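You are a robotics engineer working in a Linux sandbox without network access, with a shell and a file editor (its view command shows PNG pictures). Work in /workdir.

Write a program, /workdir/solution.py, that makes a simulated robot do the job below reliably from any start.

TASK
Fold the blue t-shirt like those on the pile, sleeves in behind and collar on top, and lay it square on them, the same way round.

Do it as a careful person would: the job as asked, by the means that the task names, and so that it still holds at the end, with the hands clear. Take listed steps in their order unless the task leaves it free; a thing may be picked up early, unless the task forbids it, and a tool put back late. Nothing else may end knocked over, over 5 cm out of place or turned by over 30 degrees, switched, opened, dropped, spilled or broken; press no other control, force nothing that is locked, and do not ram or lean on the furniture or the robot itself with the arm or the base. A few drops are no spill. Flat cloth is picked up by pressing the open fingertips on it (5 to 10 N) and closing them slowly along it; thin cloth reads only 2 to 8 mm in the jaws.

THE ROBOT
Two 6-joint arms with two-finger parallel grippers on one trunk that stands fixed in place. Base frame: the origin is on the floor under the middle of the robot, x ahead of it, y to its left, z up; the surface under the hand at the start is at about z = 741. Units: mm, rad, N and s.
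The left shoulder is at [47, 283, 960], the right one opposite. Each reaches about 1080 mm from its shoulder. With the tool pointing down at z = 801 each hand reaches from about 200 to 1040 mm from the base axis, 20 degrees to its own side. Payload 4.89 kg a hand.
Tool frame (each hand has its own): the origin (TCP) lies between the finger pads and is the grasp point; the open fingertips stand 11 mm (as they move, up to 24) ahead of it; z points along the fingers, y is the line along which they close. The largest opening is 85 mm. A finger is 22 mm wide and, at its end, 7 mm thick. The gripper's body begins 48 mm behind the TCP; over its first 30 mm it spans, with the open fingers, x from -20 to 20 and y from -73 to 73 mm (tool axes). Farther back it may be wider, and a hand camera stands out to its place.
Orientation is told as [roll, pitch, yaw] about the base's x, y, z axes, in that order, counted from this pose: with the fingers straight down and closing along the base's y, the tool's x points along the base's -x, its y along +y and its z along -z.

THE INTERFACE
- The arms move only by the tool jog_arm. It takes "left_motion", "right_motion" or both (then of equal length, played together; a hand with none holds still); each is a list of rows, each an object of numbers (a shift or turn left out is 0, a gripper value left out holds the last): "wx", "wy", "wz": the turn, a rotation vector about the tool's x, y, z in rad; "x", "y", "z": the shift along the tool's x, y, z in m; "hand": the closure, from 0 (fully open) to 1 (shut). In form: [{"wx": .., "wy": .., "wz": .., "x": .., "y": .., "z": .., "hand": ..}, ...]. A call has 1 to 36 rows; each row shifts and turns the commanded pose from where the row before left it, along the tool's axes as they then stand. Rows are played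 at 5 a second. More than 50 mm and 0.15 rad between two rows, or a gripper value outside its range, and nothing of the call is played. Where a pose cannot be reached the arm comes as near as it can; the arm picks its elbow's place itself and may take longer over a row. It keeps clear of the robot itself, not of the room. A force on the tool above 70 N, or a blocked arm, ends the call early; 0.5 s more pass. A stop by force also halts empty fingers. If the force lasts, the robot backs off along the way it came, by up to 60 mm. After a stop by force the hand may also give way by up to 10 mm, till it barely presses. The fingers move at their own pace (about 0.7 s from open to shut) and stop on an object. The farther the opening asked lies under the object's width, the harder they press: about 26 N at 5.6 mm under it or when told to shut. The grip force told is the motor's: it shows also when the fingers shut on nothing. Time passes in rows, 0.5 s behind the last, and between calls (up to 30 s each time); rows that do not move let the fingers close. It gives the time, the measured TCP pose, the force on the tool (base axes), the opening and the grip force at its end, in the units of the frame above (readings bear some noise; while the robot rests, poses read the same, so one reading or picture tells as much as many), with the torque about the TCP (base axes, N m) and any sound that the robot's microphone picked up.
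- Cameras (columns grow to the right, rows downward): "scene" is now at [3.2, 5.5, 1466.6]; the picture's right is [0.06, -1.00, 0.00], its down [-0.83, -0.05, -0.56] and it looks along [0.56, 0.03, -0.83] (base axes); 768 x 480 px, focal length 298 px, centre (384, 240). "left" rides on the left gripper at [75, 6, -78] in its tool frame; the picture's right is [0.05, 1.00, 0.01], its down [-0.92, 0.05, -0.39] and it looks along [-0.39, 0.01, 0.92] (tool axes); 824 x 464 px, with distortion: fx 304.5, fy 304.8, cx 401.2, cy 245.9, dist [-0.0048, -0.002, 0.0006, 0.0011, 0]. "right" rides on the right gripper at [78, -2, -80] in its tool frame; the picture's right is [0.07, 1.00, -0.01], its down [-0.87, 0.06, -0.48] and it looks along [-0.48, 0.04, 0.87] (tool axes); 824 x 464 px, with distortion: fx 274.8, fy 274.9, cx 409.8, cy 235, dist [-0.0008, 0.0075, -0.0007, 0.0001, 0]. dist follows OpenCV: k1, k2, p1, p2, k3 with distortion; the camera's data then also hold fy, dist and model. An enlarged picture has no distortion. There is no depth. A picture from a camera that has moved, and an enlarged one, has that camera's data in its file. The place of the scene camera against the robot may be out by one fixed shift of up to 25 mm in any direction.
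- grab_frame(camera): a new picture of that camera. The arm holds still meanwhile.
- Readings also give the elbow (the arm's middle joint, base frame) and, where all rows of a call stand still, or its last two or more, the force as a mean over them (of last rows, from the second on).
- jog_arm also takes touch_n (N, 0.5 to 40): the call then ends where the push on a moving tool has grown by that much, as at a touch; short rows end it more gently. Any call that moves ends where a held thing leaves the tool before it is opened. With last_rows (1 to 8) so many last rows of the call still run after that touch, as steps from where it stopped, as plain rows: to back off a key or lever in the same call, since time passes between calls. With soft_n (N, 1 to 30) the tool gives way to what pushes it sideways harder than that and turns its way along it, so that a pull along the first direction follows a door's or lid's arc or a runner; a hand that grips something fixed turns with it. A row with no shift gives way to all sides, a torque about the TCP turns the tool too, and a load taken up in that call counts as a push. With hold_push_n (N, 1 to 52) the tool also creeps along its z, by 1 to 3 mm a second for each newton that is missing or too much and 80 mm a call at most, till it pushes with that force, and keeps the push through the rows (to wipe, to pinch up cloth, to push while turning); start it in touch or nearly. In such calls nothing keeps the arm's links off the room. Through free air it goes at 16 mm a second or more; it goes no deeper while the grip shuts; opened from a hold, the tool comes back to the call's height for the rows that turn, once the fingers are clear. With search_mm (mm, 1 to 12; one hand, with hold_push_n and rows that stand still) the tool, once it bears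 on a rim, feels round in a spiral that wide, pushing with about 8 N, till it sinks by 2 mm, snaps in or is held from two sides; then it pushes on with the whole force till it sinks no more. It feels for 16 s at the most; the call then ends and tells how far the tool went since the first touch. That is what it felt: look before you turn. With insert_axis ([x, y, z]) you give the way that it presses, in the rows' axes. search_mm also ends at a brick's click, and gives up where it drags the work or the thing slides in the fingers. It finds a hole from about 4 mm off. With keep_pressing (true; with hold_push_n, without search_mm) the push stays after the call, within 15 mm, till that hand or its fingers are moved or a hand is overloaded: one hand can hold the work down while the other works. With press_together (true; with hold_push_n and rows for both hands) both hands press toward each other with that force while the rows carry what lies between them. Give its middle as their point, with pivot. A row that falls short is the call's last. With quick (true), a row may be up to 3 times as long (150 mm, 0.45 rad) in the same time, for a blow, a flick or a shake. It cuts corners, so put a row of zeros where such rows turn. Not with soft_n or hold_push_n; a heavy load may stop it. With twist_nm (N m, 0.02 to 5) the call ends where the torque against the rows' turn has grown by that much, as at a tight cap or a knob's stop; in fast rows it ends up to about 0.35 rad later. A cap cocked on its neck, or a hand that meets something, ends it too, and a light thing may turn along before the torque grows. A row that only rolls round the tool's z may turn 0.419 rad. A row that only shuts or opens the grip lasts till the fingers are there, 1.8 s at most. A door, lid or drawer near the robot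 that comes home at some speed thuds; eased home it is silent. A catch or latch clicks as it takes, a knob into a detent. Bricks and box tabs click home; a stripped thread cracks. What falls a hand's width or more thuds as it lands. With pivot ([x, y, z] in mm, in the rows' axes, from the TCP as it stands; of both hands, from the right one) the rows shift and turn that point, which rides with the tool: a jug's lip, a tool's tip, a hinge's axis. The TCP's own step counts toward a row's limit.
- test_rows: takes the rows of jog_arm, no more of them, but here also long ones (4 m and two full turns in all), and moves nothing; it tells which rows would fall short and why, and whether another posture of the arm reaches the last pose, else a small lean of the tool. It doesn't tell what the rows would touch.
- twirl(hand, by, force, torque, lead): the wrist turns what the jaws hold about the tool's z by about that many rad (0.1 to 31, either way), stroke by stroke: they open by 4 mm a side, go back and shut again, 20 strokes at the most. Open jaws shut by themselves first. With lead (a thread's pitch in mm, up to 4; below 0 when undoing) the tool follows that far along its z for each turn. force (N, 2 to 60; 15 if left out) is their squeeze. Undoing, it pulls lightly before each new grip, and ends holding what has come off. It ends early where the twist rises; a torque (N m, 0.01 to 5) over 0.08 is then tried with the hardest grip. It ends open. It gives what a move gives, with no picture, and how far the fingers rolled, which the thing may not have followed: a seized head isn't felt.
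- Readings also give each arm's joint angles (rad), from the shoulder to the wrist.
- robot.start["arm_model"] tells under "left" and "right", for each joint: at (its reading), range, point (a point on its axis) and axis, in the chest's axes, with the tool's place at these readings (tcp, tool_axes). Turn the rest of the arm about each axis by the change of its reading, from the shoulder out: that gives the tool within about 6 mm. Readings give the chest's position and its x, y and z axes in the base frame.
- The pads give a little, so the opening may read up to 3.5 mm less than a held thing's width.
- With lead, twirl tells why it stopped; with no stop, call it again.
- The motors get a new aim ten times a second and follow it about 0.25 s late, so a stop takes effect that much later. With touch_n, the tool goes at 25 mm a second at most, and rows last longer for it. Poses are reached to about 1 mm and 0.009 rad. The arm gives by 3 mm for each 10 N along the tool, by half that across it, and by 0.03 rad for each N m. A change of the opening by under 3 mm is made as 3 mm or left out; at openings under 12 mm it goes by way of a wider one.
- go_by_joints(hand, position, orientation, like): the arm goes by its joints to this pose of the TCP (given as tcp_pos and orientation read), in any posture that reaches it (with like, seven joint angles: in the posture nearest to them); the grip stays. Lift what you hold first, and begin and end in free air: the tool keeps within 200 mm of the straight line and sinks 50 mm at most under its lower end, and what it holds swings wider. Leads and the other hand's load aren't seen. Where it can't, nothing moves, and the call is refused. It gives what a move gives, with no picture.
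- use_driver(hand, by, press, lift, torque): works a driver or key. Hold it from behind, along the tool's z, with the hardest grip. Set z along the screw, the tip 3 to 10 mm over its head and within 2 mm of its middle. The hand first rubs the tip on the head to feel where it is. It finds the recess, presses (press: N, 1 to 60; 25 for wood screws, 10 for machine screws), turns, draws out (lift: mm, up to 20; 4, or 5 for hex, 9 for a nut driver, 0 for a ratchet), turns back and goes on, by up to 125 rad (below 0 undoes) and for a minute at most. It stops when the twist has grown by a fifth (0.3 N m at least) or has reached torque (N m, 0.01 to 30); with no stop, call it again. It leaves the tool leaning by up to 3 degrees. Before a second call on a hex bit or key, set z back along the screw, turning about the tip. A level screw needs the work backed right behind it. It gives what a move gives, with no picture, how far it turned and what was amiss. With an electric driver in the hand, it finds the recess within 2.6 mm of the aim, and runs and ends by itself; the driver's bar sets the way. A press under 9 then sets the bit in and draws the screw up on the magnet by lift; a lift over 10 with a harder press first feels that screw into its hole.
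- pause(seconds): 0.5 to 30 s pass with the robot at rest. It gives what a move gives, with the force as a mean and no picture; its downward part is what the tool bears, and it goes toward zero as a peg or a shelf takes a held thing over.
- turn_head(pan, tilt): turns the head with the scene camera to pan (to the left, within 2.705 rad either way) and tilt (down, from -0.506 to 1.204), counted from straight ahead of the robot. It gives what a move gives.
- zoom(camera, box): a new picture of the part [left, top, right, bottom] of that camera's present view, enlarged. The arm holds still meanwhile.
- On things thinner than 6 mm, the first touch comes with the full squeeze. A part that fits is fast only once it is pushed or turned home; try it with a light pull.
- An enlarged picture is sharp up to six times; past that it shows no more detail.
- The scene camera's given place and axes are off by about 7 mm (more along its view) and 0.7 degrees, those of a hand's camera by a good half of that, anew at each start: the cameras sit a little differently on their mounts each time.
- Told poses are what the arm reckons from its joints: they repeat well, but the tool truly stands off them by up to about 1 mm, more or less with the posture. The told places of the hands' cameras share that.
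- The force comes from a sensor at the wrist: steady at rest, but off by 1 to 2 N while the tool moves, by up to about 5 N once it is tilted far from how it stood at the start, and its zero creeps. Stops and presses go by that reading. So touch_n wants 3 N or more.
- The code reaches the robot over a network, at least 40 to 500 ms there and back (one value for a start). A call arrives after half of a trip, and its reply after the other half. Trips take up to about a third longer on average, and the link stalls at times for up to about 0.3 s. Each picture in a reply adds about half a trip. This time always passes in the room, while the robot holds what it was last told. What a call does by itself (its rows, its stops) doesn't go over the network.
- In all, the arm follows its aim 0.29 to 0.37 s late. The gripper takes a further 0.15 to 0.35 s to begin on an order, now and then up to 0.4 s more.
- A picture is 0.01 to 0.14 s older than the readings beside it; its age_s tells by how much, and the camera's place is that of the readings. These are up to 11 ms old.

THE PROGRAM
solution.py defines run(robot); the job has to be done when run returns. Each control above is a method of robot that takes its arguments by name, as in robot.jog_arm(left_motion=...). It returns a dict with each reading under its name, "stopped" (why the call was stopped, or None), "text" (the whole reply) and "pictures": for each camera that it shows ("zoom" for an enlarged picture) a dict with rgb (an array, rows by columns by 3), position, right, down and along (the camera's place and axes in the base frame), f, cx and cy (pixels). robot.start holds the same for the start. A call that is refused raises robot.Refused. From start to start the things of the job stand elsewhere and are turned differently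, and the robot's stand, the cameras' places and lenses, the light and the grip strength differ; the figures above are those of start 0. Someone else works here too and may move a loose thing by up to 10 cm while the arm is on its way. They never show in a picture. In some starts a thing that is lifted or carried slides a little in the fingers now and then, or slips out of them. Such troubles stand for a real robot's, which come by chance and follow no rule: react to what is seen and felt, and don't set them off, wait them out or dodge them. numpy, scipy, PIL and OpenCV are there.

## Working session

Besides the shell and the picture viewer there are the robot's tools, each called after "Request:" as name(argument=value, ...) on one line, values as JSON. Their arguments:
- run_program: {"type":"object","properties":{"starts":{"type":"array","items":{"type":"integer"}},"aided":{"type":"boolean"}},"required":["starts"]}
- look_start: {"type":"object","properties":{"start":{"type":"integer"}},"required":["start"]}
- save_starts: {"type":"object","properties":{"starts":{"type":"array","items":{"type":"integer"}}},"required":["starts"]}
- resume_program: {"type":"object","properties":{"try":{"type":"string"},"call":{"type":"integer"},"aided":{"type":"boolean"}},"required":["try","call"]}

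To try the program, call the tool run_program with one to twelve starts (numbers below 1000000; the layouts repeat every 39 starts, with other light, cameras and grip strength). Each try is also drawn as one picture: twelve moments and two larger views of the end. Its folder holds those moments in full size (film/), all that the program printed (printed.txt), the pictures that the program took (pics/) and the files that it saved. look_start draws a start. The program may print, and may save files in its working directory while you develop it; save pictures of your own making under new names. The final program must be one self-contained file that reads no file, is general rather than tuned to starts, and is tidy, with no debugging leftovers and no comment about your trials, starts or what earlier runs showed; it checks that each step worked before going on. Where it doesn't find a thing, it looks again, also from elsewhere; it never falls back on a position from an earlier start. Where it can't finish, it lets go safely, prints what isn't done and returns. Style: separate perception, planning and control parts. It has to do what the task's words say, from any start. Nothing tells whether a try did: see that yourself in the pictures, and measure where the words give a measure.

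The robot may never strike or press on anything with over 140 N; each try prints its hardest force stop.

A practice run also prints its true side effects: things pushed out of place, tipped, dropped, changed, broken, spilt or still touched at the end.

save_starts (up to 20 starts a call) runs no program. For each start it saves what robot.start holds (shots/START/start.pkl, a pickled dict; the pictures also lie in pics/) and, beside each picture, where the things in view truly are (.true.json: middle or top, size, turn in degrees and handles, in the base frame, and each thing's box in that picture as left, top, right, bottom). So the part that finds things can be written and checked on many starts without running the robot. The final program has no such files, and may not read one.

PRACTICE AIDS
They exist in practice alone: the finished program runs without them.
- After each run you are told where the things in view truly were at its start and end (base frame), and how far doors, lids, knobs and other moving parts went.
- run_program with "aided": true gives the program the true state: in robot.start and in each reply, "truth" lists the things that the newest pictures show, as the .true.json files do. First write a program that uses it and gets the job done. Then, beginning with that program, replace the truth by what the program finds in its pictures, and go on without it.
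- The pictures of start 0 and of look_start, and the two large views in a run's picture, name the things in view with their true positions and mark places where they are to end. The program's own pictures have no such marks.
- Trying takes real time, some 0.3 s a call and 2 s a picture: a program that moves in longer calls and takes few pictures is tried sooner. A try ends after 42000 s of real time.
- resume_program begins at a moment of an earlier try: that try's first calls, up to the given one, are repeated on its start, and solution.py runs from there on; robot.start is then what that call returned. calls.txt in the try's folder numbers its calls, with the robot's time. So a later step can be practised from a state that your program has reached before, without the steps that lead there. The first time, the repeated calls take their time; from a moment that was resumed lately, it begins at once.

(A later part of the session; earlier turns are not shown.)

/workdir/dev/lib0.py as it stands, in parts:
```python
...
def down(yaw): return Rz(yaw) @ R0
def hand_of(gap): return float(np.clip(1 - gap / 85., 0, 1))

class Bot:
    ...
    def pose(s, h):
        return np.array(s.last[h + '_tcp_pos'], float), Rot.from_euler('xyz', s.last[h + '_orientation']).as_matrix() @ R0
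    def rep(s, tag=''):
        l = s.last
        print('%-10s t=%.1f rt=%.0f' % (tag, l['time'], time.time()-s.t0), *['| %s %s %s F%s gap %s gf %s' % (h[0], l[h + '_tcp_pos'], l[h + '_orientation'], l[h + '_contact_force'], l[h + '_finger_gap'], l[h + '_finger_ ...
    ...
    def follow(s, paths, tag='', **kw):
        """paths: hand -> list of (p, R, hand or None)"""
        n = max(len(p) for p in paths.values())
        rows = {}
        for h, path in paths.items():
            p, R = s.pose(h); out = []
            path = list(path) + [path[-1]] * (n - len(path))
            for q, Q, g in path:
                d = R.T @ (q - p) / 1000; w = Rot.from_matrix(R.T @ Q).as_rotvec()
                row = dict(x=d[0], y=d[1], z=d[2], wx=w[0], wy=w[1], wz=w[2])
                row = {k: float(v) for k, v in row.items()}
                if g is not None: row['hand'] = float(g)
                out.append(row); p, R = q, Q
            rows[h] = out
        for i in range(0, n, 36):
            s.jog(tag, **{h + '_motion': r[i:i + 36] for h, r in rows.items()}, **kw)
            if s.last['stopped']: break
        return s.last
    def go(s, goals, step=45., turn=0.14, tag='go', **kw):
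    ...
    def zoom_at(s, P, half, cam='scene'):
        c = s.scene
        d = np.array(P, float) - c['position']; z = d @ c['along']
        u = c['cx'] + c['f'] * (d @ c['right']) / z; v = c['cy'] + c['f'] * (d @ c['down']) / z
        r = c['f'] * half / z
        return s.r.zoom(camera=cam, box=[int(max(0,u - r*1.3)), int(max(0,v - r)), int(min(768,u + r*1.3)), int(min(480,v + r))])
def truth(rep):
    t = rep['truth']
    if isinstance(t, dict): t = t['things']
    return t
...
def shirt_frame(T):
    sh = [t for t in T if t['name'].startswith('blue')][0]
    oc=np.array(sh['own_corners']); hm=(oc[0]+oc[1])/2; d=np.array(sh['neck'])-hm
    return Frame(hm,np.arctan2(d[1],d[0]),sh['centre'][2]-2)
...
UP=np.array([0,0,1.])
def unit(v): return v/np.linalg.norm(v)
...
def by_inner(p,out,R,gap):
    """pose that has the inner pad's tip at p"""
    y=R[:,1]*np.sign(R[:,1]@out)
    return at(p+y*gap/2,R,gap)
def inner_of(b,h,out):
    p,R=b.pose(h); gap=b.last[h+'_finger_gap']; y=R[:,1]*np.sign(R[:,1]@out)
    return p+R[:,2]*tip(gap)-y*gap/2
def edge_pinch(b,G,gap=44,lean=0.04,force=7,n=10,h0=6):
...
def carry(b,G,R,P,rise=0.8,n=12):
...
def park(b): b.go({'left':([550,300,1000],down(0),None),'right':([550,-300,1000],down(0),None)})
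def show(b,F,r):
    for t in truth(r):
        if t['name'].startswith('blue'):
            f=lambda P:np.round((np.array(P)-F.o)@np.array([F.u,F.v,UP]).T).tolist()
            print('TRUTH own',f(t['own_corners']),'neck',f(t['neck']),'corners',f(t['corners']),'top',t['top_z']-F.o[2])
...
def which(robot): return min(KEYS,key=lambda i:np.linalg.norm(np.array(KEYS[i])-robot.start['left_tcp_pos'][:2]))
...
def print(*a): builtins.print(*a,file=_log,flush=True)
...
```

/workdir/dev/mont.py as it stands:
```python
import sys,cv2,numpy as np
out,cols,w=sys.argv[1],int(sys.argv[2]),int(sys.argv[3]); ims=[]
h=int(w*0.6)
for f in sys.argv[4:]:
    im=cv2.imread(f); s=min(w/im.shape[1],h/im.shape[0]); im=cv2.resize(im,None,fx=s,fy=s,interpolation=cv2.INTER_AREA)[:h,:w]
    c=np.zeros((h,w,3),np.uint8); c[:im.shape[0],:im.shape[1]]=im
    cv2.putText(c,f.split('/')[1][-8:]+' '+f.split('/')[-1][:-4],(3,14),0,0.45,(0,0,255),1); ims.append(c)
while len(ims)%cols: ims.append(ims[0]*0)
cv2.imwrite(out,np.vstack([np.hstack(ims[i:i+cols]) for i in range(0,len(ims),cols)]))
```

```bash
cd /workdir; for s in 19 16 11 5 7 15 13 8 1; do echo "== $s $(head -2 runs/006_start$s/log.txt | tr '\n' ' ')"; grep -E '^(close|arc)' runs/006_start$s/log.txt | grep -oE 'rt=[0-9]+|gap [0-9.]+' | tr '\n' ' '; echo; grep TRUTH runs/006_start$s/log.txt | sed 's/corners.*top/top/; s/\.0//g' | sed -n '1p;2p;$p'; done; python3 dev/mont.py pics/a.png 3 600 $(for s in 19 16 11 5 7 15 13 8 1; do ls runs/006_start$s/pics/*zoom.png; done)
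```

```text
== 19 {'bite': 35, 'al': 22, 'h': 25, 'tilt': 0.5} /workdir/runs/006_start19 
rt=95 gap 2.8 gap 3.2 rt=154 gap 2.8 gap 2.8 
TRUTH own [[-3, -162, 1], [11, 137, 2], [366, 222, 3], [344, -250, 1]] neck [432, 3, 1] top 18
TRUTH own [[-3, -162, 1], [9, 57, 22], [363, -39, 25], [344, -250, 1]] neck [432, 3, 1] top 37
TRUTH own [[-3, -162, 1], [9, 40, 19], [357, -39, 27], [344, -250, 1]] neck [432, 3, 1] top 36
== 16 {'bite': 25, 'al': 16, 'h': 25, 'tilt': 0.5} /workdir/runs/006_start16 
rt=96 gap 2.7 gap 2.7 rt=155 gap 2.7 gap 2.7 
TRUTH own [[-3, -161, 2], [8, 149, 4], [358, 232, 1], [343, -249, 2]] neck [432, 3, 2] top 16
TRUTH own [[-3, -161, 2], [7, 47, 23], [360, -45, 23], [343, -249, 2]] neck [431, 3, 2] top 33
TRUTH own [[-3, -161, 2], [3, 25, 15], [359, -44, 26], [343, -249, 2]] neck [431, 3, 2] top 32
== 11 {'bite': 18, 'al': 16, 'h': 25, 'tilt': 0.5} /workdir/runs/006_start11 
rt=91 gap 0.0 gap 0.8 rt=143 gap 0.0 gap 0.8 
TRUTH own [[-4, -162, 2], [10, 156, 5], [359, 230, 3], [343, -250, 3]] neck [430, 3, 2] top 23
TRUTH own [[-3, -172, 2], [10, 38, 27], [294, 239, 3], [346, -246, 3]] neck [424, 10, 2] top 28
TRUTH own [[-3, -172, 2], [5, 29, 19], [291, 236, 3], [346, -246, 3]] neck [424, 10, 2] top 28
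== 5 {'bite': 18, 'al': 55, 'h': 25, 'tilt': 0.5} /workdir/runs/006_start5 
rt=93 gap 3.1 gap 1.7 rt=199 gap 2.8 gap 1.1 
TRUTH own [[-1, -162, 2], [7, 159, 2], [339, 242, 4], [346, -249, 1]] neck [432, 3, 1] top 16
TRUTH own [[-1, -162, 1], [3, 39, 19], [349, -42, 13], [347, -247, 1]] neck [427, 8, 1] top 33
TRUTH own [[-1, -162, 1], [4, 37, 11], [347, -43, 15], [347, -247, 1]] neck [427, 8, 1] top 31
== 7 {'bite': 25, 'al': 55, 'h': 25, 'tilt': 0.5} /workdir/runs/006_start7 
rt=115 gap 2.7 gap 2.4 rt=175 gap 2.7 gap 2.4 
TRUTH own [[-3, -160, 1], [13, 151, 7], [346, 242, 5], [342, -251, 3]] neck [433, 1, 1] top 15
TRUTH own [[-3, -160, 1], [11, 47, 27], [352, -48, 14], [342, -251, 2]] neck [432, 2, 1] top 33
TRUTH own [[-3, -160, 1], [7, 33, 14], [343, -55, 15], [342, -251, 2]] neck [432, 2, 1] top 28
== 15 {'bite': 25, 'al': 16, 'h': 25, 'tilt': 0.0} /workdir/runs/006_start15 
rt=102 gap 4.0 gap 2.9 rt=207 gap 3.5 gap 2.9 
TRUTH own [[-6, -161, 2], [10, 151, 11], [359, 231, 1], [340, -249, 3]] neck [430, 2, 2] top 19
TRUTH own [[-6, -161, 2], [8, 50, 25], [360, -47, 22], [341, -248, 3]] neck [428, 4, 2] top 34
TRUTH own [[-6, -161, 2], [1, 18, 17], [351, -54, 22], [341, -248, 3]] neck [428, 4, 2] top 30
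== 13 {'bite': 25, 'al': 16, 'h': 45, 'tilt': 0.3} /workdir/runs/006_start13 
rt=100 gap 4.4 gap 2.9 rt=213 gap 4.0 gap 2.9 
TRUTH own [[-3, -162, 1], [8, 146, 3], [359, 231, 1], [344, -249, 2]] neck [433, 2, 1] top 15
TRUTH own [[-3, -162, 1], [7, 47, 20], [361, -47, 45], [344, -249, 2]] neck [432, 2, 1] top 55
TRUTH own [[-3, -162, 1], [4, 25, 15], [361, -37, 16], [344, -249, 2]] neck [432, 2, 1] top 24
== 8 {'bite': 25, 'al': 85, 'h': 25, 'tilt': 0.3} /workdir/runs/006_start8 
rt=84 gap 3.1 gap 2.8 rt=146 gap 3.1 gap 2.8 
TRUTH own [[-3, -161, 2], [13, 150, 7], [336, 246, 4], [343, -250, 3]] neck [433, 2, 2] top 17
TRUTH own [[-3, -161, 2], [9, 47, 24], [354, -5, 18], [343, -250, 3]] neck [432, 2, 2] top 34
TRUTH own [[-3, -161, 2], [7, 27, 17], [351, -4, 19], [343, -250, 3]] neck [432, 2, 2] top 35
== 1 {'bite': 13, 'al': 16, 'h': 25, 'tilt': 0.3} /workdir/runs/006_start1 
rt=85 gap 0.0 gap 0.8 rt=133 gap 0.0 gap 0.4 
TRUTH own [[-4, -160, 1], [4, 166, 3], [356, 236, 1], [341, -250, 3]] neck [433, 0, 1] top 22
TRUTH own [[-3, -167, 1], [9, 39, 31], [290, 227, 2], [344, -247, 3]] neck [427, 7, 1] top 31
TRUTH own [[-3, -167, 1], [4, 28, 19], [289, 227, 2], [344, -247, 3]] neck [427, 7, 1] top 27
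```

View /workdir/pics/a.png

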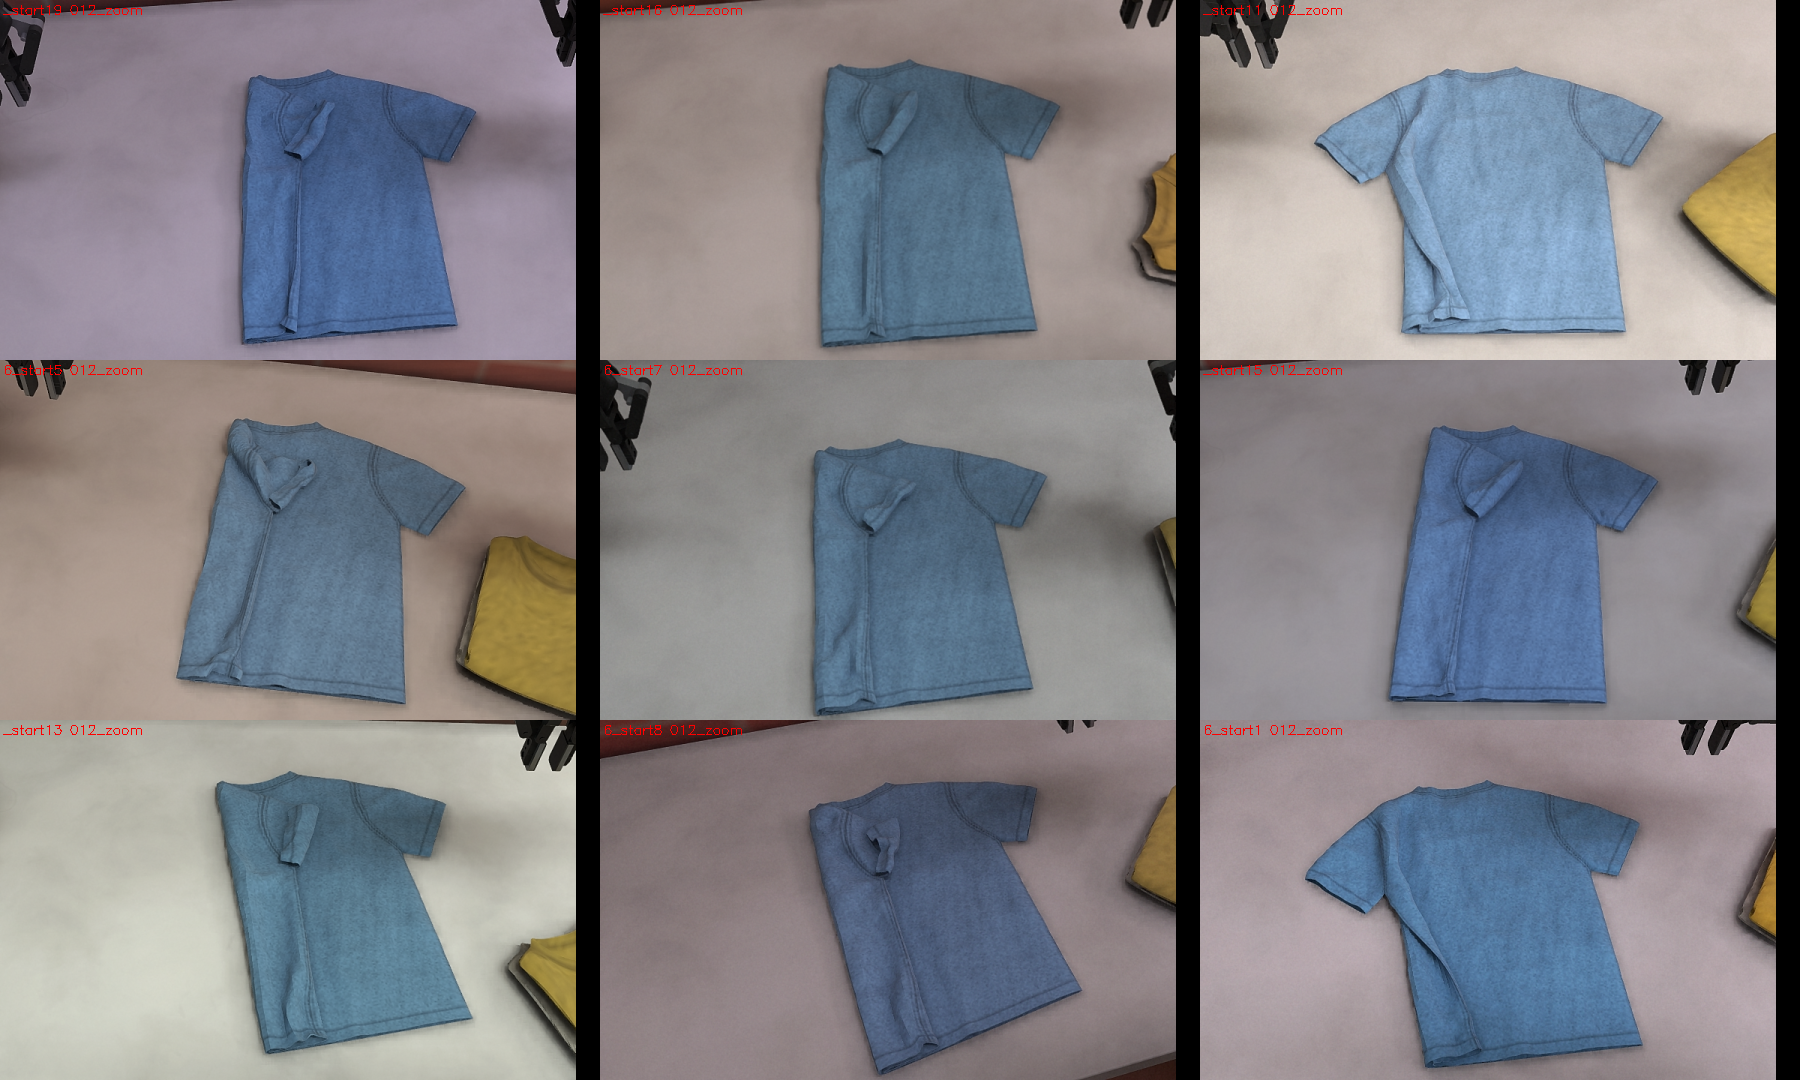

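```bash
cd /workdir; python3 - <<'EOF'
s=open('dev/lib0.py').read()
s=s.replace("""        n = max(len(p) for p in paths.values())
        rows = {}
""","""        n = max(len(p) for p in paths.values())
        paths={h:list(p)+[p[-1]]*(n-len(p)) for h,p in paths.items()}
        fine={h:[] for h in paths}; prev={h:s.pose(h) for h in paths}
        for i in range(n):
            m=max(max(1,int(np.ceil(np.linalg.norm(p[i][0]-prev[h][0])/49)),int(np.ceil(Rot.from_matrix(prev[h][1].T@p[i][1]).magnitude()/.147))) for h,p in paths.items())
            for h,p in paths.items():
                w=Rot.from_matrix(prev[h][1].T@p[i][1]).as_rotvec()
                fine[h]+=[(prev[h][0]+(p[i][0]-prev[h][0])*k/m,prev[h][1]@Rot.from_rotvec(w*k/m).as_matrix(),p[i][2]) for k in range(1,m+1)]
                prev[h]=p[i][:2]
        paths=fine; n=max(len(p) for p in paths.values())
        rows = {}
""")
s+='''
def release3(b,G,gap=30,sweep=30):
    """trailing finger stays while the jaws open, then brushes over the hook at height g['brush']"""
    paths={}
    for h,g in G.items():
        e=g.get('out2',unit((g['to']-g['p'])*[1,1,0])); Q=b.pose(h)[1]; p=inner_of(b,h,e)
        p2=np.array([p[0],p[1],g['p'][2]+g['brush']])
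        path=[by_inner(p,e,Q,x) for x in (0.2,gap/2,gap)]
        path=[(a,c,hand_of(gap)) for a,c,_ in path]
        path+=[by_inner(p2+e*sweep*k/3,e,Q,gap) for k in (0,1,2,3)]
        path+=[by_inner(p2+e*(sweep+5)+UP*45,e,Q,gap)]
        paths[h]=path
    b.follow(paths,'release')
'''
open('dev/lib0.py','w').write(s)
EOF
cat > dev/e5.py <<'EOF'
V={19:dict(bite=30,a=0,h=20,brush=13,tilt=0),
   16:dict(bite=30,a=-15,h=20,brush=13,tilt=0),
   15:dict(bite=30,a=0,h=16,brush=9,tilt=0),
   13:dict(bite=30,a=-45,h=20,brush=13,tilt=0),
   8:dict(bite=30,a=0,h=28,brush=28,tilt=0.9),
   1:dict(bite=38,a=-15,h=20,brush=17,tilt=0),
}
def run(robot):
    b = Bot(robot); b.scene = robot.start['pictures']['scene']
    F = shirt_frame(truth(robot.start)); v=V[which(robot)]; print(v)
    vf=92
    for s,far,near in ((1,'left','right'),(-1,'right','left')):
        sh=[t for t in truth(b.last) if t['name'].startswith('blue')][0]
        oc=np.array(sh['own_corners']); oc[:,2]=F.o[2]
        hem=max(oc[:2],key=lambda p:s*p@F.v); tp=max(oc[2:],key=lambda p:s*p@F.v)
        a=np.radians(v['a'])
        out=F.v*s*np.cos(a)-F.u*np.sin(a); out2=-F.v*s*np.cos(a)-F.u*np.sin(a)
        bis=F.v*s*np.cos(.2)+F.u*np.sin(.2)
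        p=tp-bis*v['bite']
        q=hem+F.u*22-F.v*s*27
        mir=lambda p:p-2*F.v*((p-F.o)@F.v-s*vf-2)
        ex=0 if s==1 else 7
        G={far:dict(p=p,out=out,out2=out2,turn=-2*a*s,yaw=F.a,to=mir(p)+UP*(v['h']+ex),tilt=v['tilt'],brush=v['brush']+ex),
           near:dict(p=q,out=F.v*s,yaw=F.a,to=mir(q)+UP*v['h'],tilt=v['tilt'],brush=v['brush'])}
        R,P=edge_pinch(b,G,gap=v['bite']+7,n=7); show(b,F,b.last)
        carry(b,G,R,P,n=10); show(b,F,b.last)
        release3(b,G,gap=16 if v['tilt'] else 26); show(b,F,b.last)
        park(b)
        b.last['truth']=truth(b.zoom_at(F.P(220,0,0),220)); show(b,F,b.last)
EOF
cat dev/lib0.py dev/e5.py > solution.py
cat > dev/sum.sh <<'EOF'
r=$1; shift
for s in "$@"; do echo "== $s $(head -1 runs/${r}_start$s/log.txt)"; grep -E '^(close|arc)' runs/${r}_start$s/log.txt | grep -oE 'gap [0-9.]+' | tr '\n' ' '; echo; grep -B1 TRUTH runs/${r}_start$s/log.txt | grep -A1 '^go' | grep TRUTH| sed 's/corners.*top/top/; s/\.0//g'; done
EOF
```

```text
(no output)
```

Request:
run_program(starts=[19,16,15,13,8,1], aided=true)

```text
start 19: the program ran to its end; ended at 36 s after 16 calls; force stops 0; side effects: none; picture: runs/007_start19/film.png
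truly, at the start (base frame, mm): blue t-shirt middle [596.0, 2.0, 749.0], its own corners (two of the hem, then the upper outer ends) [[364.0, -164.0, 748.0], [364.0, 169.0, 749.0], [711.0, 254.0, 749.0], [709.0, -250.0, 749.0]], the middle of its top edge [798.0, 2.0, 748.0], 100% lying open; folded t-shirt middle [490.0, -485.0, 776.0]; folded t-shirt middle [496.0, -478.0, 757.0]
truly, at the end (base frame, mm): blue t-shirt middle [590.0, 3.0, 753.0], its own corners (two of the hem, then the upper outer ends) [[367.0, -14.0, 757.0], [369.0, 32.0, 758.0], [694.0, -57.0, 764.0], [698.0, 73.0, 769.0]], the middle of its top edge [793.0, 1.0, 748.0], 48% lying open; folded t-shirt middle [490.0, -485.0, 776.0]; folded t-shirt middle [496.0, -478.0, 757.0]

start 16: the program ran to its end; ended at 34 s after 16 calls; force stops 0; side effects: none; picture: runs/007_start16/film.png
truly, at the start (base frame, mm): blue t-shirt middle [551.0, -19.0, 732.0], its own corners (two of the hem, then the upper outer ends) [[317.0, -183.0, 732.0], [321.0, 150.0, 732.0], [668.0, 232.0, 733.0], [662.0, -272.0, 733.0]], the middle of its top edge [753.0, -21.0, 732.0], 100% lying open; folded t-shirt middle [416.0, -444.0, 760.0]; folded t-shirt middle [413.0, -437.0, 740.0]
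truly, at the end (base frame, mm): blue t-shirt middle [546.0, -19.0, 737.0], its own corners (two of the hem, then the upper outer ends) [[320.0, -42.0, 748.0], [322.0, 10.0, 746.0], [644.0, -74.0, 746.0], [649.0, 39.0, 750.0]], the middle of its top edge [748.0, -20.0, 732.0], 51% lying open; folded t-shirt middle [416.0, -444.0, 760.0]; folded t-shirt middle [413.0, -437.0, 740.0]

start 15: the program ran to its end; ended at 35 s after 16 calls; force stops 0; side effects: none; picture: runs/007_start15/film.png
truly, at the start (base frame, mm): blue t-shirt middle [559.0, -37.0, 743.0], its own corners (two of the hem, then the upper outer ends) [[306.0, -168.0, 743.0], [354.0, 162.0, 743.0], [709.0, 196.0, 744.0], [635.0, -303.0, 744.0]], the middle of its top edge [760.0, -66.0, 743.0], 100% lying open; folded t-shirt middle [399.0, -475.0, 771.0]; folded t-shirt middle [408.0, -474.0, 751.0]
truly, at the end (base frame, mm): blue t-shirt middle [552.0, -36.0, 748.0], its own corners (two of the hem, then the upper outer ends) [[331.0, -16.0, 759.0], [336.0, 24.0, 757.0], [643.0, -111.0, 759.0], [667.0, 17.0, 767.0]], the middle of its top edge [753.0, -67.0, 743.0], 49% lying open; folded t-shirt middle [399.0, -475.0, 771.0]; folded t-shirt middle [408.0, -474.0, 751.0]

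start 13: the program ran to its end; ended at 42 s after 16 calls; force stops 0; side effects: none; picture: runs/007_start13/film.png
truly, at the start (base frame, mm): blue t-shirt middle [573.0, -57.0, 737.0], its own corners (two of the hem, then the upper outer ends) [[382.0, -269.0, 736.0], [312.0, 56.0, 737.0], [632.0, 214.0, 737.0], [739.0, -279.0, 737.0]], the middle of its top edge [771.0, -14.0, 736.0], 100% lying open; folded t-shirt middle [400.0, -441.0, 764.0]; folded t-shirt middle [402.0, -433.0, 745.0]
truly, at the end (base frame, mm): blue t-shirt middle [572.0, -62.0, 743.0], its own corners (two of the hem, then the upper outer ends) [[355.0, -123.0, 746.0], [349.0, -93.0, 745.0], [680.0, -96.0, 747.0], [656.0, 15.0, 754.0]], the middle of its top edge [769.0, -15.0, 736.0], 47% lying open; folded t-shirt middle [400.0, -441.0, 764.0]; folded t-shirt middle [402.0, -433.0, 745.0]

start 8: the program ran to its end; ended at 37 s after 16 calls; force stops 0; side effects: none; picture: runs/007_start8/film.png
truly, at the start (base frame, mm): blue t-shirt middle [574.0, -53.0, 743.0], its own corners (two of the hem, then the upper outer ends) [[349.0, -228.0, 743.0], [336.0, 104.0, 743.0], [679.0, 204.0, 744.0], [699.0, -300.0, 744.0]], the middle of its top edge [777.0, -45.0, 743.0], 100% lying open; folded t-shirt middle [460.0, -479.0, 771.0]; folded t-shirt middle [468.0, -480.0, 751.0]
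truly, at the end (base frame, mm): blue t-shirt middle [570.0, -56.0, 748.0], its own corners (two of the hem, then the upper outer ends) [[345.0, -96.0, 752.0], [342.0, -32.0, 753.0], [671.0, -126.0, 754.0], [675.0, 13.0, 767.0]], the middle of its top edge [773.0, -47.0, 743.0], 50% lying open; folded t-shirt middle [460.0, -479.0, 771.0]; folded t-shirt middle [468.0, -480.0, 751.0]

start 1: the program ran to its end; ended at 37 s after 16 calls; force stops 0; side effects: none; picture: runs/007_start1/film.png
truly, at the start (base frame, mm): blue t-shirt middle [513.0, -63.0, 752.0], its own corners (two of the hem, then the upper outer ends) [[298.0, -252.0, 751.0], [266.0, 80.0, 752.0], [603.0, 199.0, 752.0], [651.0, -303.0, 752.0]], the middle of its top edge [715.0, -44.0, 751.0], 100% lying open; folded t-shirt middle [501.0, -539.0, 779.0]; folded t-shirt middle [509.0, -537.0, 759.0]
truly, at the end (base frame, mm): blue t-shirt middle [508.0, -64.0, 757.0], its own corners (two of the hem, then the upper outer ends) [[286.0, -115.0, 763.0], [283.0, -55.0, 764.0], [607.0, -102.0, 762.0], [603.0, -4.0, 774.0]], the middle of its top edge [709.0, -41.0, 751.0], 51% lying open; folded t-shirt middle [501.0, -539.0, 779.0]; folded t-shirt middle [509.0, -537.0, 759.0]
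```

```bash
cd /workdir; bash dev/sum.sh 007 19 16 15 13 8 1; cat > dev/crop.py <<'EOF'
import sys,cv2,numpy as np
out,cols,x0,x1,sc=sys.argv[1],int(sys.argv[2]),int(sys.argv[3]),int(sys.argv[4]),float(sys.argv[5]); ims=[]
for f in sys.argv[6:]:
    c=cv2.resize(cv2.imread(f)[:,x0:x1],None,fx=sc,fy=sc,interpolation=cv2.INTER_AREA)
    c=np.clip(c*(190/np.percentile(c,80)),0,255).astype('u1')
    cv2.putText(c,f.split('/')[1]+' '+f.split('/')[-1][:3],(3,14),0,0.45,(0,0,255),1); ims.append(c)
while len(ims)%cols: ims.append(ims[0]*0)
cv2.imwrite(out,np.vstack([np.hstack(ims[i:i+cols]) for i in range(0,len(ims),cols)]))
EOF
python3 dev/crop.py pics/a.png 6 240 540 1 $(for k in 1 2; do for s in 19 16 15 13 8 1; do ls runs/007_start$s/pics/*zoom.png | sed -n ${k}p; done; done)
```

```text
== 19 {'bite': 30, 'a': 0, 'h': 20, 'brush': 13, 'tilt': 0}
gap 2.4 gap 2.0 gap 2.4 gap 2.0 gap 2.4 gap 2.4 gap 2.4 gap 2.4 
TRUTH own [[-2, -161, 1], [6, 33, 11], [334, -69, 14], [344, -247, 1]] neck [432, 5, 1] top 18
TRUTH own [[3, -16, 10], [5, 30, 11], [330, -59, 17], [334, 71, 22]] neck [429, -1, 1] top 26
== 16 {'bite': 30, 'a': -15, 'h': 20, 'brush': 13, 'tilt': 0}
gap 1.9 gap 2.3 gap 1.9 gap 2.3 gap 3.0 gap 2.3 gap 3.0 gap 2.3 
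TRUTH own [[-1, -161, 2], [2, 26, 16], [331, -61, 15], [345, -244, 2]] neck [429, 10, 2] top 26
TRUTH own [[1, -25, 18], [3, 27, 16], [326, -54, 16], [329, 59, 20]] neck [429, 1, 2] top 24
== 15 {'bite': 30, 'a': 0, 'h': 16, 'brush': 9, 'tilt': 0}
gap 2.9 gap 2.9 gap 2.9 gap 2.9 gap 2.0 gap 2.4 gap 2.0 gap 2.4 
TRUTH own [[0, -166, 2], [2, 22, 16], [329, -72, 12], [340, -247, 3]] neck [429, 5, 2] top 21
TRUTH own [[3, -13, 18], [2, 28, 16], [325, -61, 18], [331, 69, 26]] neck [428, -2, 2] top 32
== 13 {'bite': 30, 'a': -45, 'h': 20, 'brush': 13, 'tilt': 0}
gap 1.5 gap 2.1 gap 1.5 gap 2.1 gap 3.6 gap 2.1 gap 3.6 gap 2.1 
TRUTH own [[-0, -160, 1], [6, 18, 10], [330, -65, 12], [346, -247, 2]] neck [433, 6, 1] top 30
TRUTH own [[4, -18, 11], [5, 13, 10], [328, -61, 12], [328, 53, 19]] neck [432, -1, 1] top 33
== 8 {'bite': 30, 'a': 0, 'h': 28, 'brush': 28, 'tilt': 0.9}
gap 3.5 gap 2.8 gap 3.5 gap 2.8 gap 2.4 gap 3.5 gap 2.4 gap 3.5 
TRUTH own [[-1, -162, 2], [2, 33, 12], [328, -74, 13], [345, -248, 3]] neck [433, 5, 2] top 20
TRUTH own [[1, -34, 11], [1, 30, 12], [326, -77, 13], [335, 62, 26]] neck [431, -2, 2] top 29
== 1 {'bite': 38, 'a': -15, 'h': 20, 'brush': 17, 'tilt': 0}
gap 2.4 gap 2.4 gap 2.4 gap 2.4 gap 2.4 gap 2.8 gap 2.4 gap 2.8 
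TRUTH own [[-1, -160, 1], [7, 37, 14], [324, -47, 13], [344, -246, 3]] neck [433, 5, 1] top 21
TRUTH own [[1, -29, 13], [4, 31, 14], [322, -47, 12], [327, 51, 24]] neck [429, 4, 1] top 24
```

View /workdir/pics/a.png

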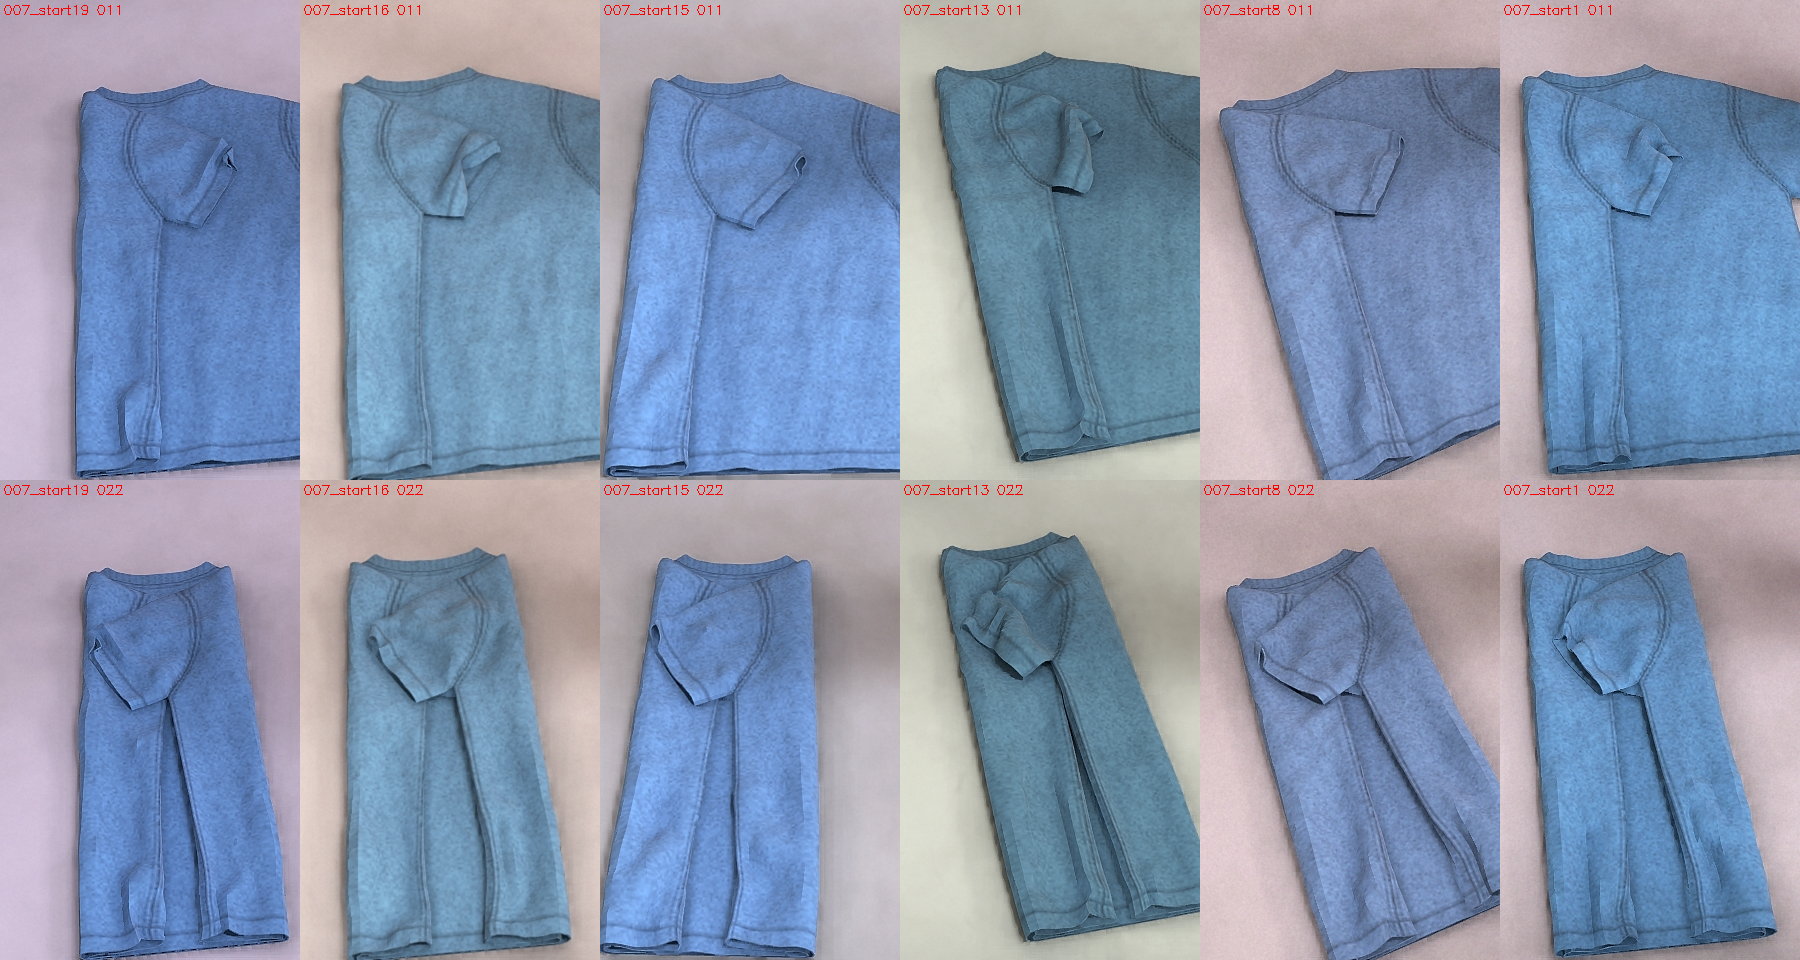

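```bash
cd /workdir; cat > dev/e6.py <<'EOF'
def test(b,h,q,Q):
    p,R=b.pose(h); d=R.T@(q-p)/1000; w=Rot.from_matrix(R.T@Q).as_rotvec()
    return b.r.test_rows(**{h+'_motion':[{k:float(x) for k,x in zip(('x','y','z','wx','wy','wz'),[*d,*w])}]})
def run(robot):
    b = Bot(robot); b.scene = robot.start['pictures']['scene']
    T=truth(robot.start)
    pile = max([t for t in T if t['name'].startswith('folded')], key=lambda t: t['top_z']); pc=np.array(pile['centre'])
    Q=Rot.from_rotvec([-0.9,0,0]).as_matrix()@down(-np.pi/2+np.pi)
    b.go({'right':(pc+[20,170,40],Rot.from_rotvec([-0.8,0,0]).as_matrix()@down(0),0)}); robot.grab_frame(camera='right')
    b.go({'right':([520,-420,900],down(0),0)})
    b.go({'right':([520,-420,850],down(1.57),0)})
    r=test(b,'right',np.array([200,-420,830]),down(1.57)); print({k:v for k,v in r.items() if k!='truth'})
    r=test(b,'right',np.array([500,-420,830]),down(1.57)); print({k:v for k,v in r.items() if k!='truth'})
    ok=r['text']
    def scan():
      for tilt in (0,-.3,.4,.8):
        for y in (-300,-420,-520):
            lo,hi=150,520
            for k in range(6):
                x=(lo+hi)/2
                r=test(b,'right',np.array([x,y,830]),Rot.from_rotvec([0,-tilt,0]).as_matrix()@down(1.57))
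                if r['text'][:25]==ok[:25]: hi=x
                else: lo=x; why=r['text']
            print(tilt,y,hi,why[:160].replace('\n',' '))
    scan()
    b.go({'right':([520,-420,950],down(1.57),0)})
    print(b.last['right_joint angles'])
    j=list(b.last['right_joint angles']); j[4]-=np.pi; j[5]=-j[5]; j[6]+=np.pi
    b.last=robot.go_by_joints(hand='right',position=[520,-420,950],orientation=[0,0,1.57],like=j); b.rep('joints'); print(b.last['right_joint angles'])
    b.go({'right':([520,-420,850],down(1.57),0)})
    scan()
    b.go({'right':([290,-420,850],down(1.57),0)}); robot.grab_frame(camera='scene')
EOF
cat dev/lib0.py dev/e6.py > solution.py
```

```text
(no output)
```

Request:
run_program(starts=[19], aided=true)

```text
start 19: the program ran to its end; ended at 61 s after 155 calls; force stops 0; side effects: none; picture: runs/008_start19/film.png
truly, at the start (base frame, mm): blue t-shirt middle [596.0, 2.0, 749.0], its own corners (two of the hem, then the upper outer ends) [[364.0, -164.0, 748.0], [364.0, 169.0, 749.0], [711.0, 254.0, 749.0], [709.0, -250.0, 749.0]], the middle of its top edge [798.0, 2.0, 748.0], 100% lying open; folded t-shirt middle [490.0, -485.0, 776.0]; folded t-shirt middle [496.0, -478.0, 757.0]
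truly, at the end (base frame, mm): blue t-shirt middle [596.0, 2.0, 749.0], its own corners (two of the hem, then the upper outer ends) [[364.0, -164.0, 748.0], [364.0, 169.0, 749.0], [711.0, 254.0, 749.0], [709.0, -250.0, 749.0]], the middle of its top edge [798.0, 2.0, 748.0], 100% lying open; folded t-shirt middle [490.0, -485.0, 776.0]; folded t-shirt middle [496.0, -478.0, 757.0]
```

```bash
cd /workdir; cut -c1-600 runs/008_start19/log.txt | grep -v '^go'; python3 dev/mont.py pics/a.png 2 800 $(ls runs/008_start19/pics/*.png | grep -v 000_)
```

```text
{'stopped': None, 'text': "right hand would fall short: row 1 (row 1: the arm would meet the robot's body; short by 97.0 mm and 0.0 rad; no clear posture reaches the last pose from here)", 'right hand would fall short': "row 1 (row 1: the arm would meet the robot's body; short by 97.0 mm and 0.0 rad; no clear posture reaches the last pose from here)", 'pictures': {}}
{'stopped': None, 'text': 'every row is in reach', 'every row is in reach': '', 'pictures': {}}
0 -300 271.40625 right hand would fall short: row 1 (row 1: the arm would meet the robot's body; short by 6.0 mm and 0.0 rad; no clear posture reaches the last pose from here; i
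0 -420 300.3125 right hand would fall short: row 1 (row 1: the arm would meet the robot's body; short by 8.0 mm and 0.0 rad; no clear posture reaches the last pose from here; i
0 -520 282.96875 right hand would fall short: row 1 (row 1: the arm would meet the robot's body; short by 6.0 mm and 0.0 rad; no clear posture reaches the last pose from here; i
-0.3 -300 196.25 right hand would fall short: row 1 (row 1: the arm would meet the robot's body; short by 8.0 mm and 0.0 rad; no clear posture reaches the last pose from here; i
-0.3 -420 213.59375 right hand would fall short: row 1 (row 1: the arm would meet the robot's body; short by 10.0 mm and 0.017 rad; no clear posture reaches the last pose from here
-0.3 -520 202.03125 right hand would fall short: row 1 (row 1: the arm would meet the robot's body; short by 11.0 mm and 0.017 rad; no clear posture reaches the last pose from here
0.4 -300 392.8125 right hand would fall short: row 1 (row 1: the arm would meet the robot's body; short by 6.0 mm and 0.017 rad; no clear posture reaches the last pose from here;
0.4 -420 415.9375 right hand would fall short: row 1 (row 1: the arm would meet the robot's body; short by 6.0 mm and 0.017 rad; no clear posture reaches the last pose from here;
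0.4 -520 398.59375 right hand would fall short: row 1 (row 1: the arm would meet the robot's body; short by 5.0 mm and 0.017 rad; no clear posture reaches the last pose from here;
0.8 -300 456.40625 right hand would fall short: row 1 (row 1: the arm would meet the robot's body; short by 9.0 mm and 0.052 rad; no clear posture reaches the last pose from here;
0.8 -420 485.3125 right hand would fall short: row 1 (row 1: the arm would meet the robot's body; short by 4.0 mm and 0.07 rad; no clear posture reaches the last pose from here; 
0.8 -520 479.53125 right hand would fall short: row 1 (row 1: the arm would meet the robot's body; short by 9.0 mm and 0.07 rad; no clear posture reaches the last pose from here; 
[-0.295, -0.002, 0.0, 2.084, 2.079, 1.573, -1.862]
joints     t=35.9 rt=27 | l [520.6, 208.4, 1075.7] [0.0, 0.0, 0.002] F[-0.1, 0.2, 0.3] gap 85.2 gf 0.1 | r [519.4, -420.1, 949.2] [-0.007, 0.002, 1.571] F[0.6, 0.3, 0.2] gap 85.2 gf 0.0 None
[-0.297, 0.431, 0.0, 1.545, -1.159, -1.571, 1.276]
0 -300 219.375 right hand would fall short: row 1 (row 1: the arm would meet the robot's body; short by 7.0 mm and 0.0 rad; no clear posture reaches the last pose from here; i
0 -420 248.28125 right hand would fall short: row 1 (row 1: the arm would meet the robot's body; short by 6.0 mm and 0.0 rad; no clear posture reaches the last pose from here; i
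0 -520 230.9375 right hand would fall short: row 1 (row 1: the arm would meet the robot's body; short by 3.0 mm and 0.0 rad; no clear posture reaches the last pose from here; i
-0.3 -300 190.46875 right hand would fall short: row 1 (row 1: the arm would meet the robot's body; short by 10.0 mm and 0.0 rad; no clear posture reaches the last pose from here; 
-0.3 -420 213.59375 right hand would fall short: row 1 (row 1: the arm would meet the robot's body; short by 8.0 mm and 0.0 rad; no clear posture reaches the last pose from here; i
-0.3 -520 167.34375 right hand would fall short: row 1 (row 1: the arm would meet the robot's body; short by 6.0 mm and 0.0 rad; no clear posture reaches the last pose from here; i
0.4 -300 271.40625 right hand would fall short: row 1 (row 1: the arm would meet the robot's body; short by 6.0 mm and 0.0 rad; no clear posture reaches the last pose from here; i
0.4 -420 323.4375 right hand would fall short: row 1 (row 1: the arm would meet the robot's body; short by 5.0 mm and 0.017 rad; no clear posture reaches the last pose from here;
0.4 -520 306.09375 right hand would fall short: row 1 (row 1: the arm would meet the robot's body; short by 6.0 mm and 0.017 rad; no clear posture reaches the last pose from here;
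0.8 -300 381.25 right hand would fall short: row 1 (row 1: the arm would meet the robot's body; short by 4.0 mm and 0.017 rad; no clear posture reaches the last pose from here;
0.8 -420 415.9375 right hand would fall short: row 1 (row 1: the arm would meet the robot's body; short by 5.0 mm and 0.035 rad; no clear posture reaches the last pose from here;
0.8 -520 387.03125 right hand would fall short: row 1 (row 1: the arm would meet the robot's body; short by 6.0 mm and 0.035 rad; no clear posture reaches the last pose from here;
```

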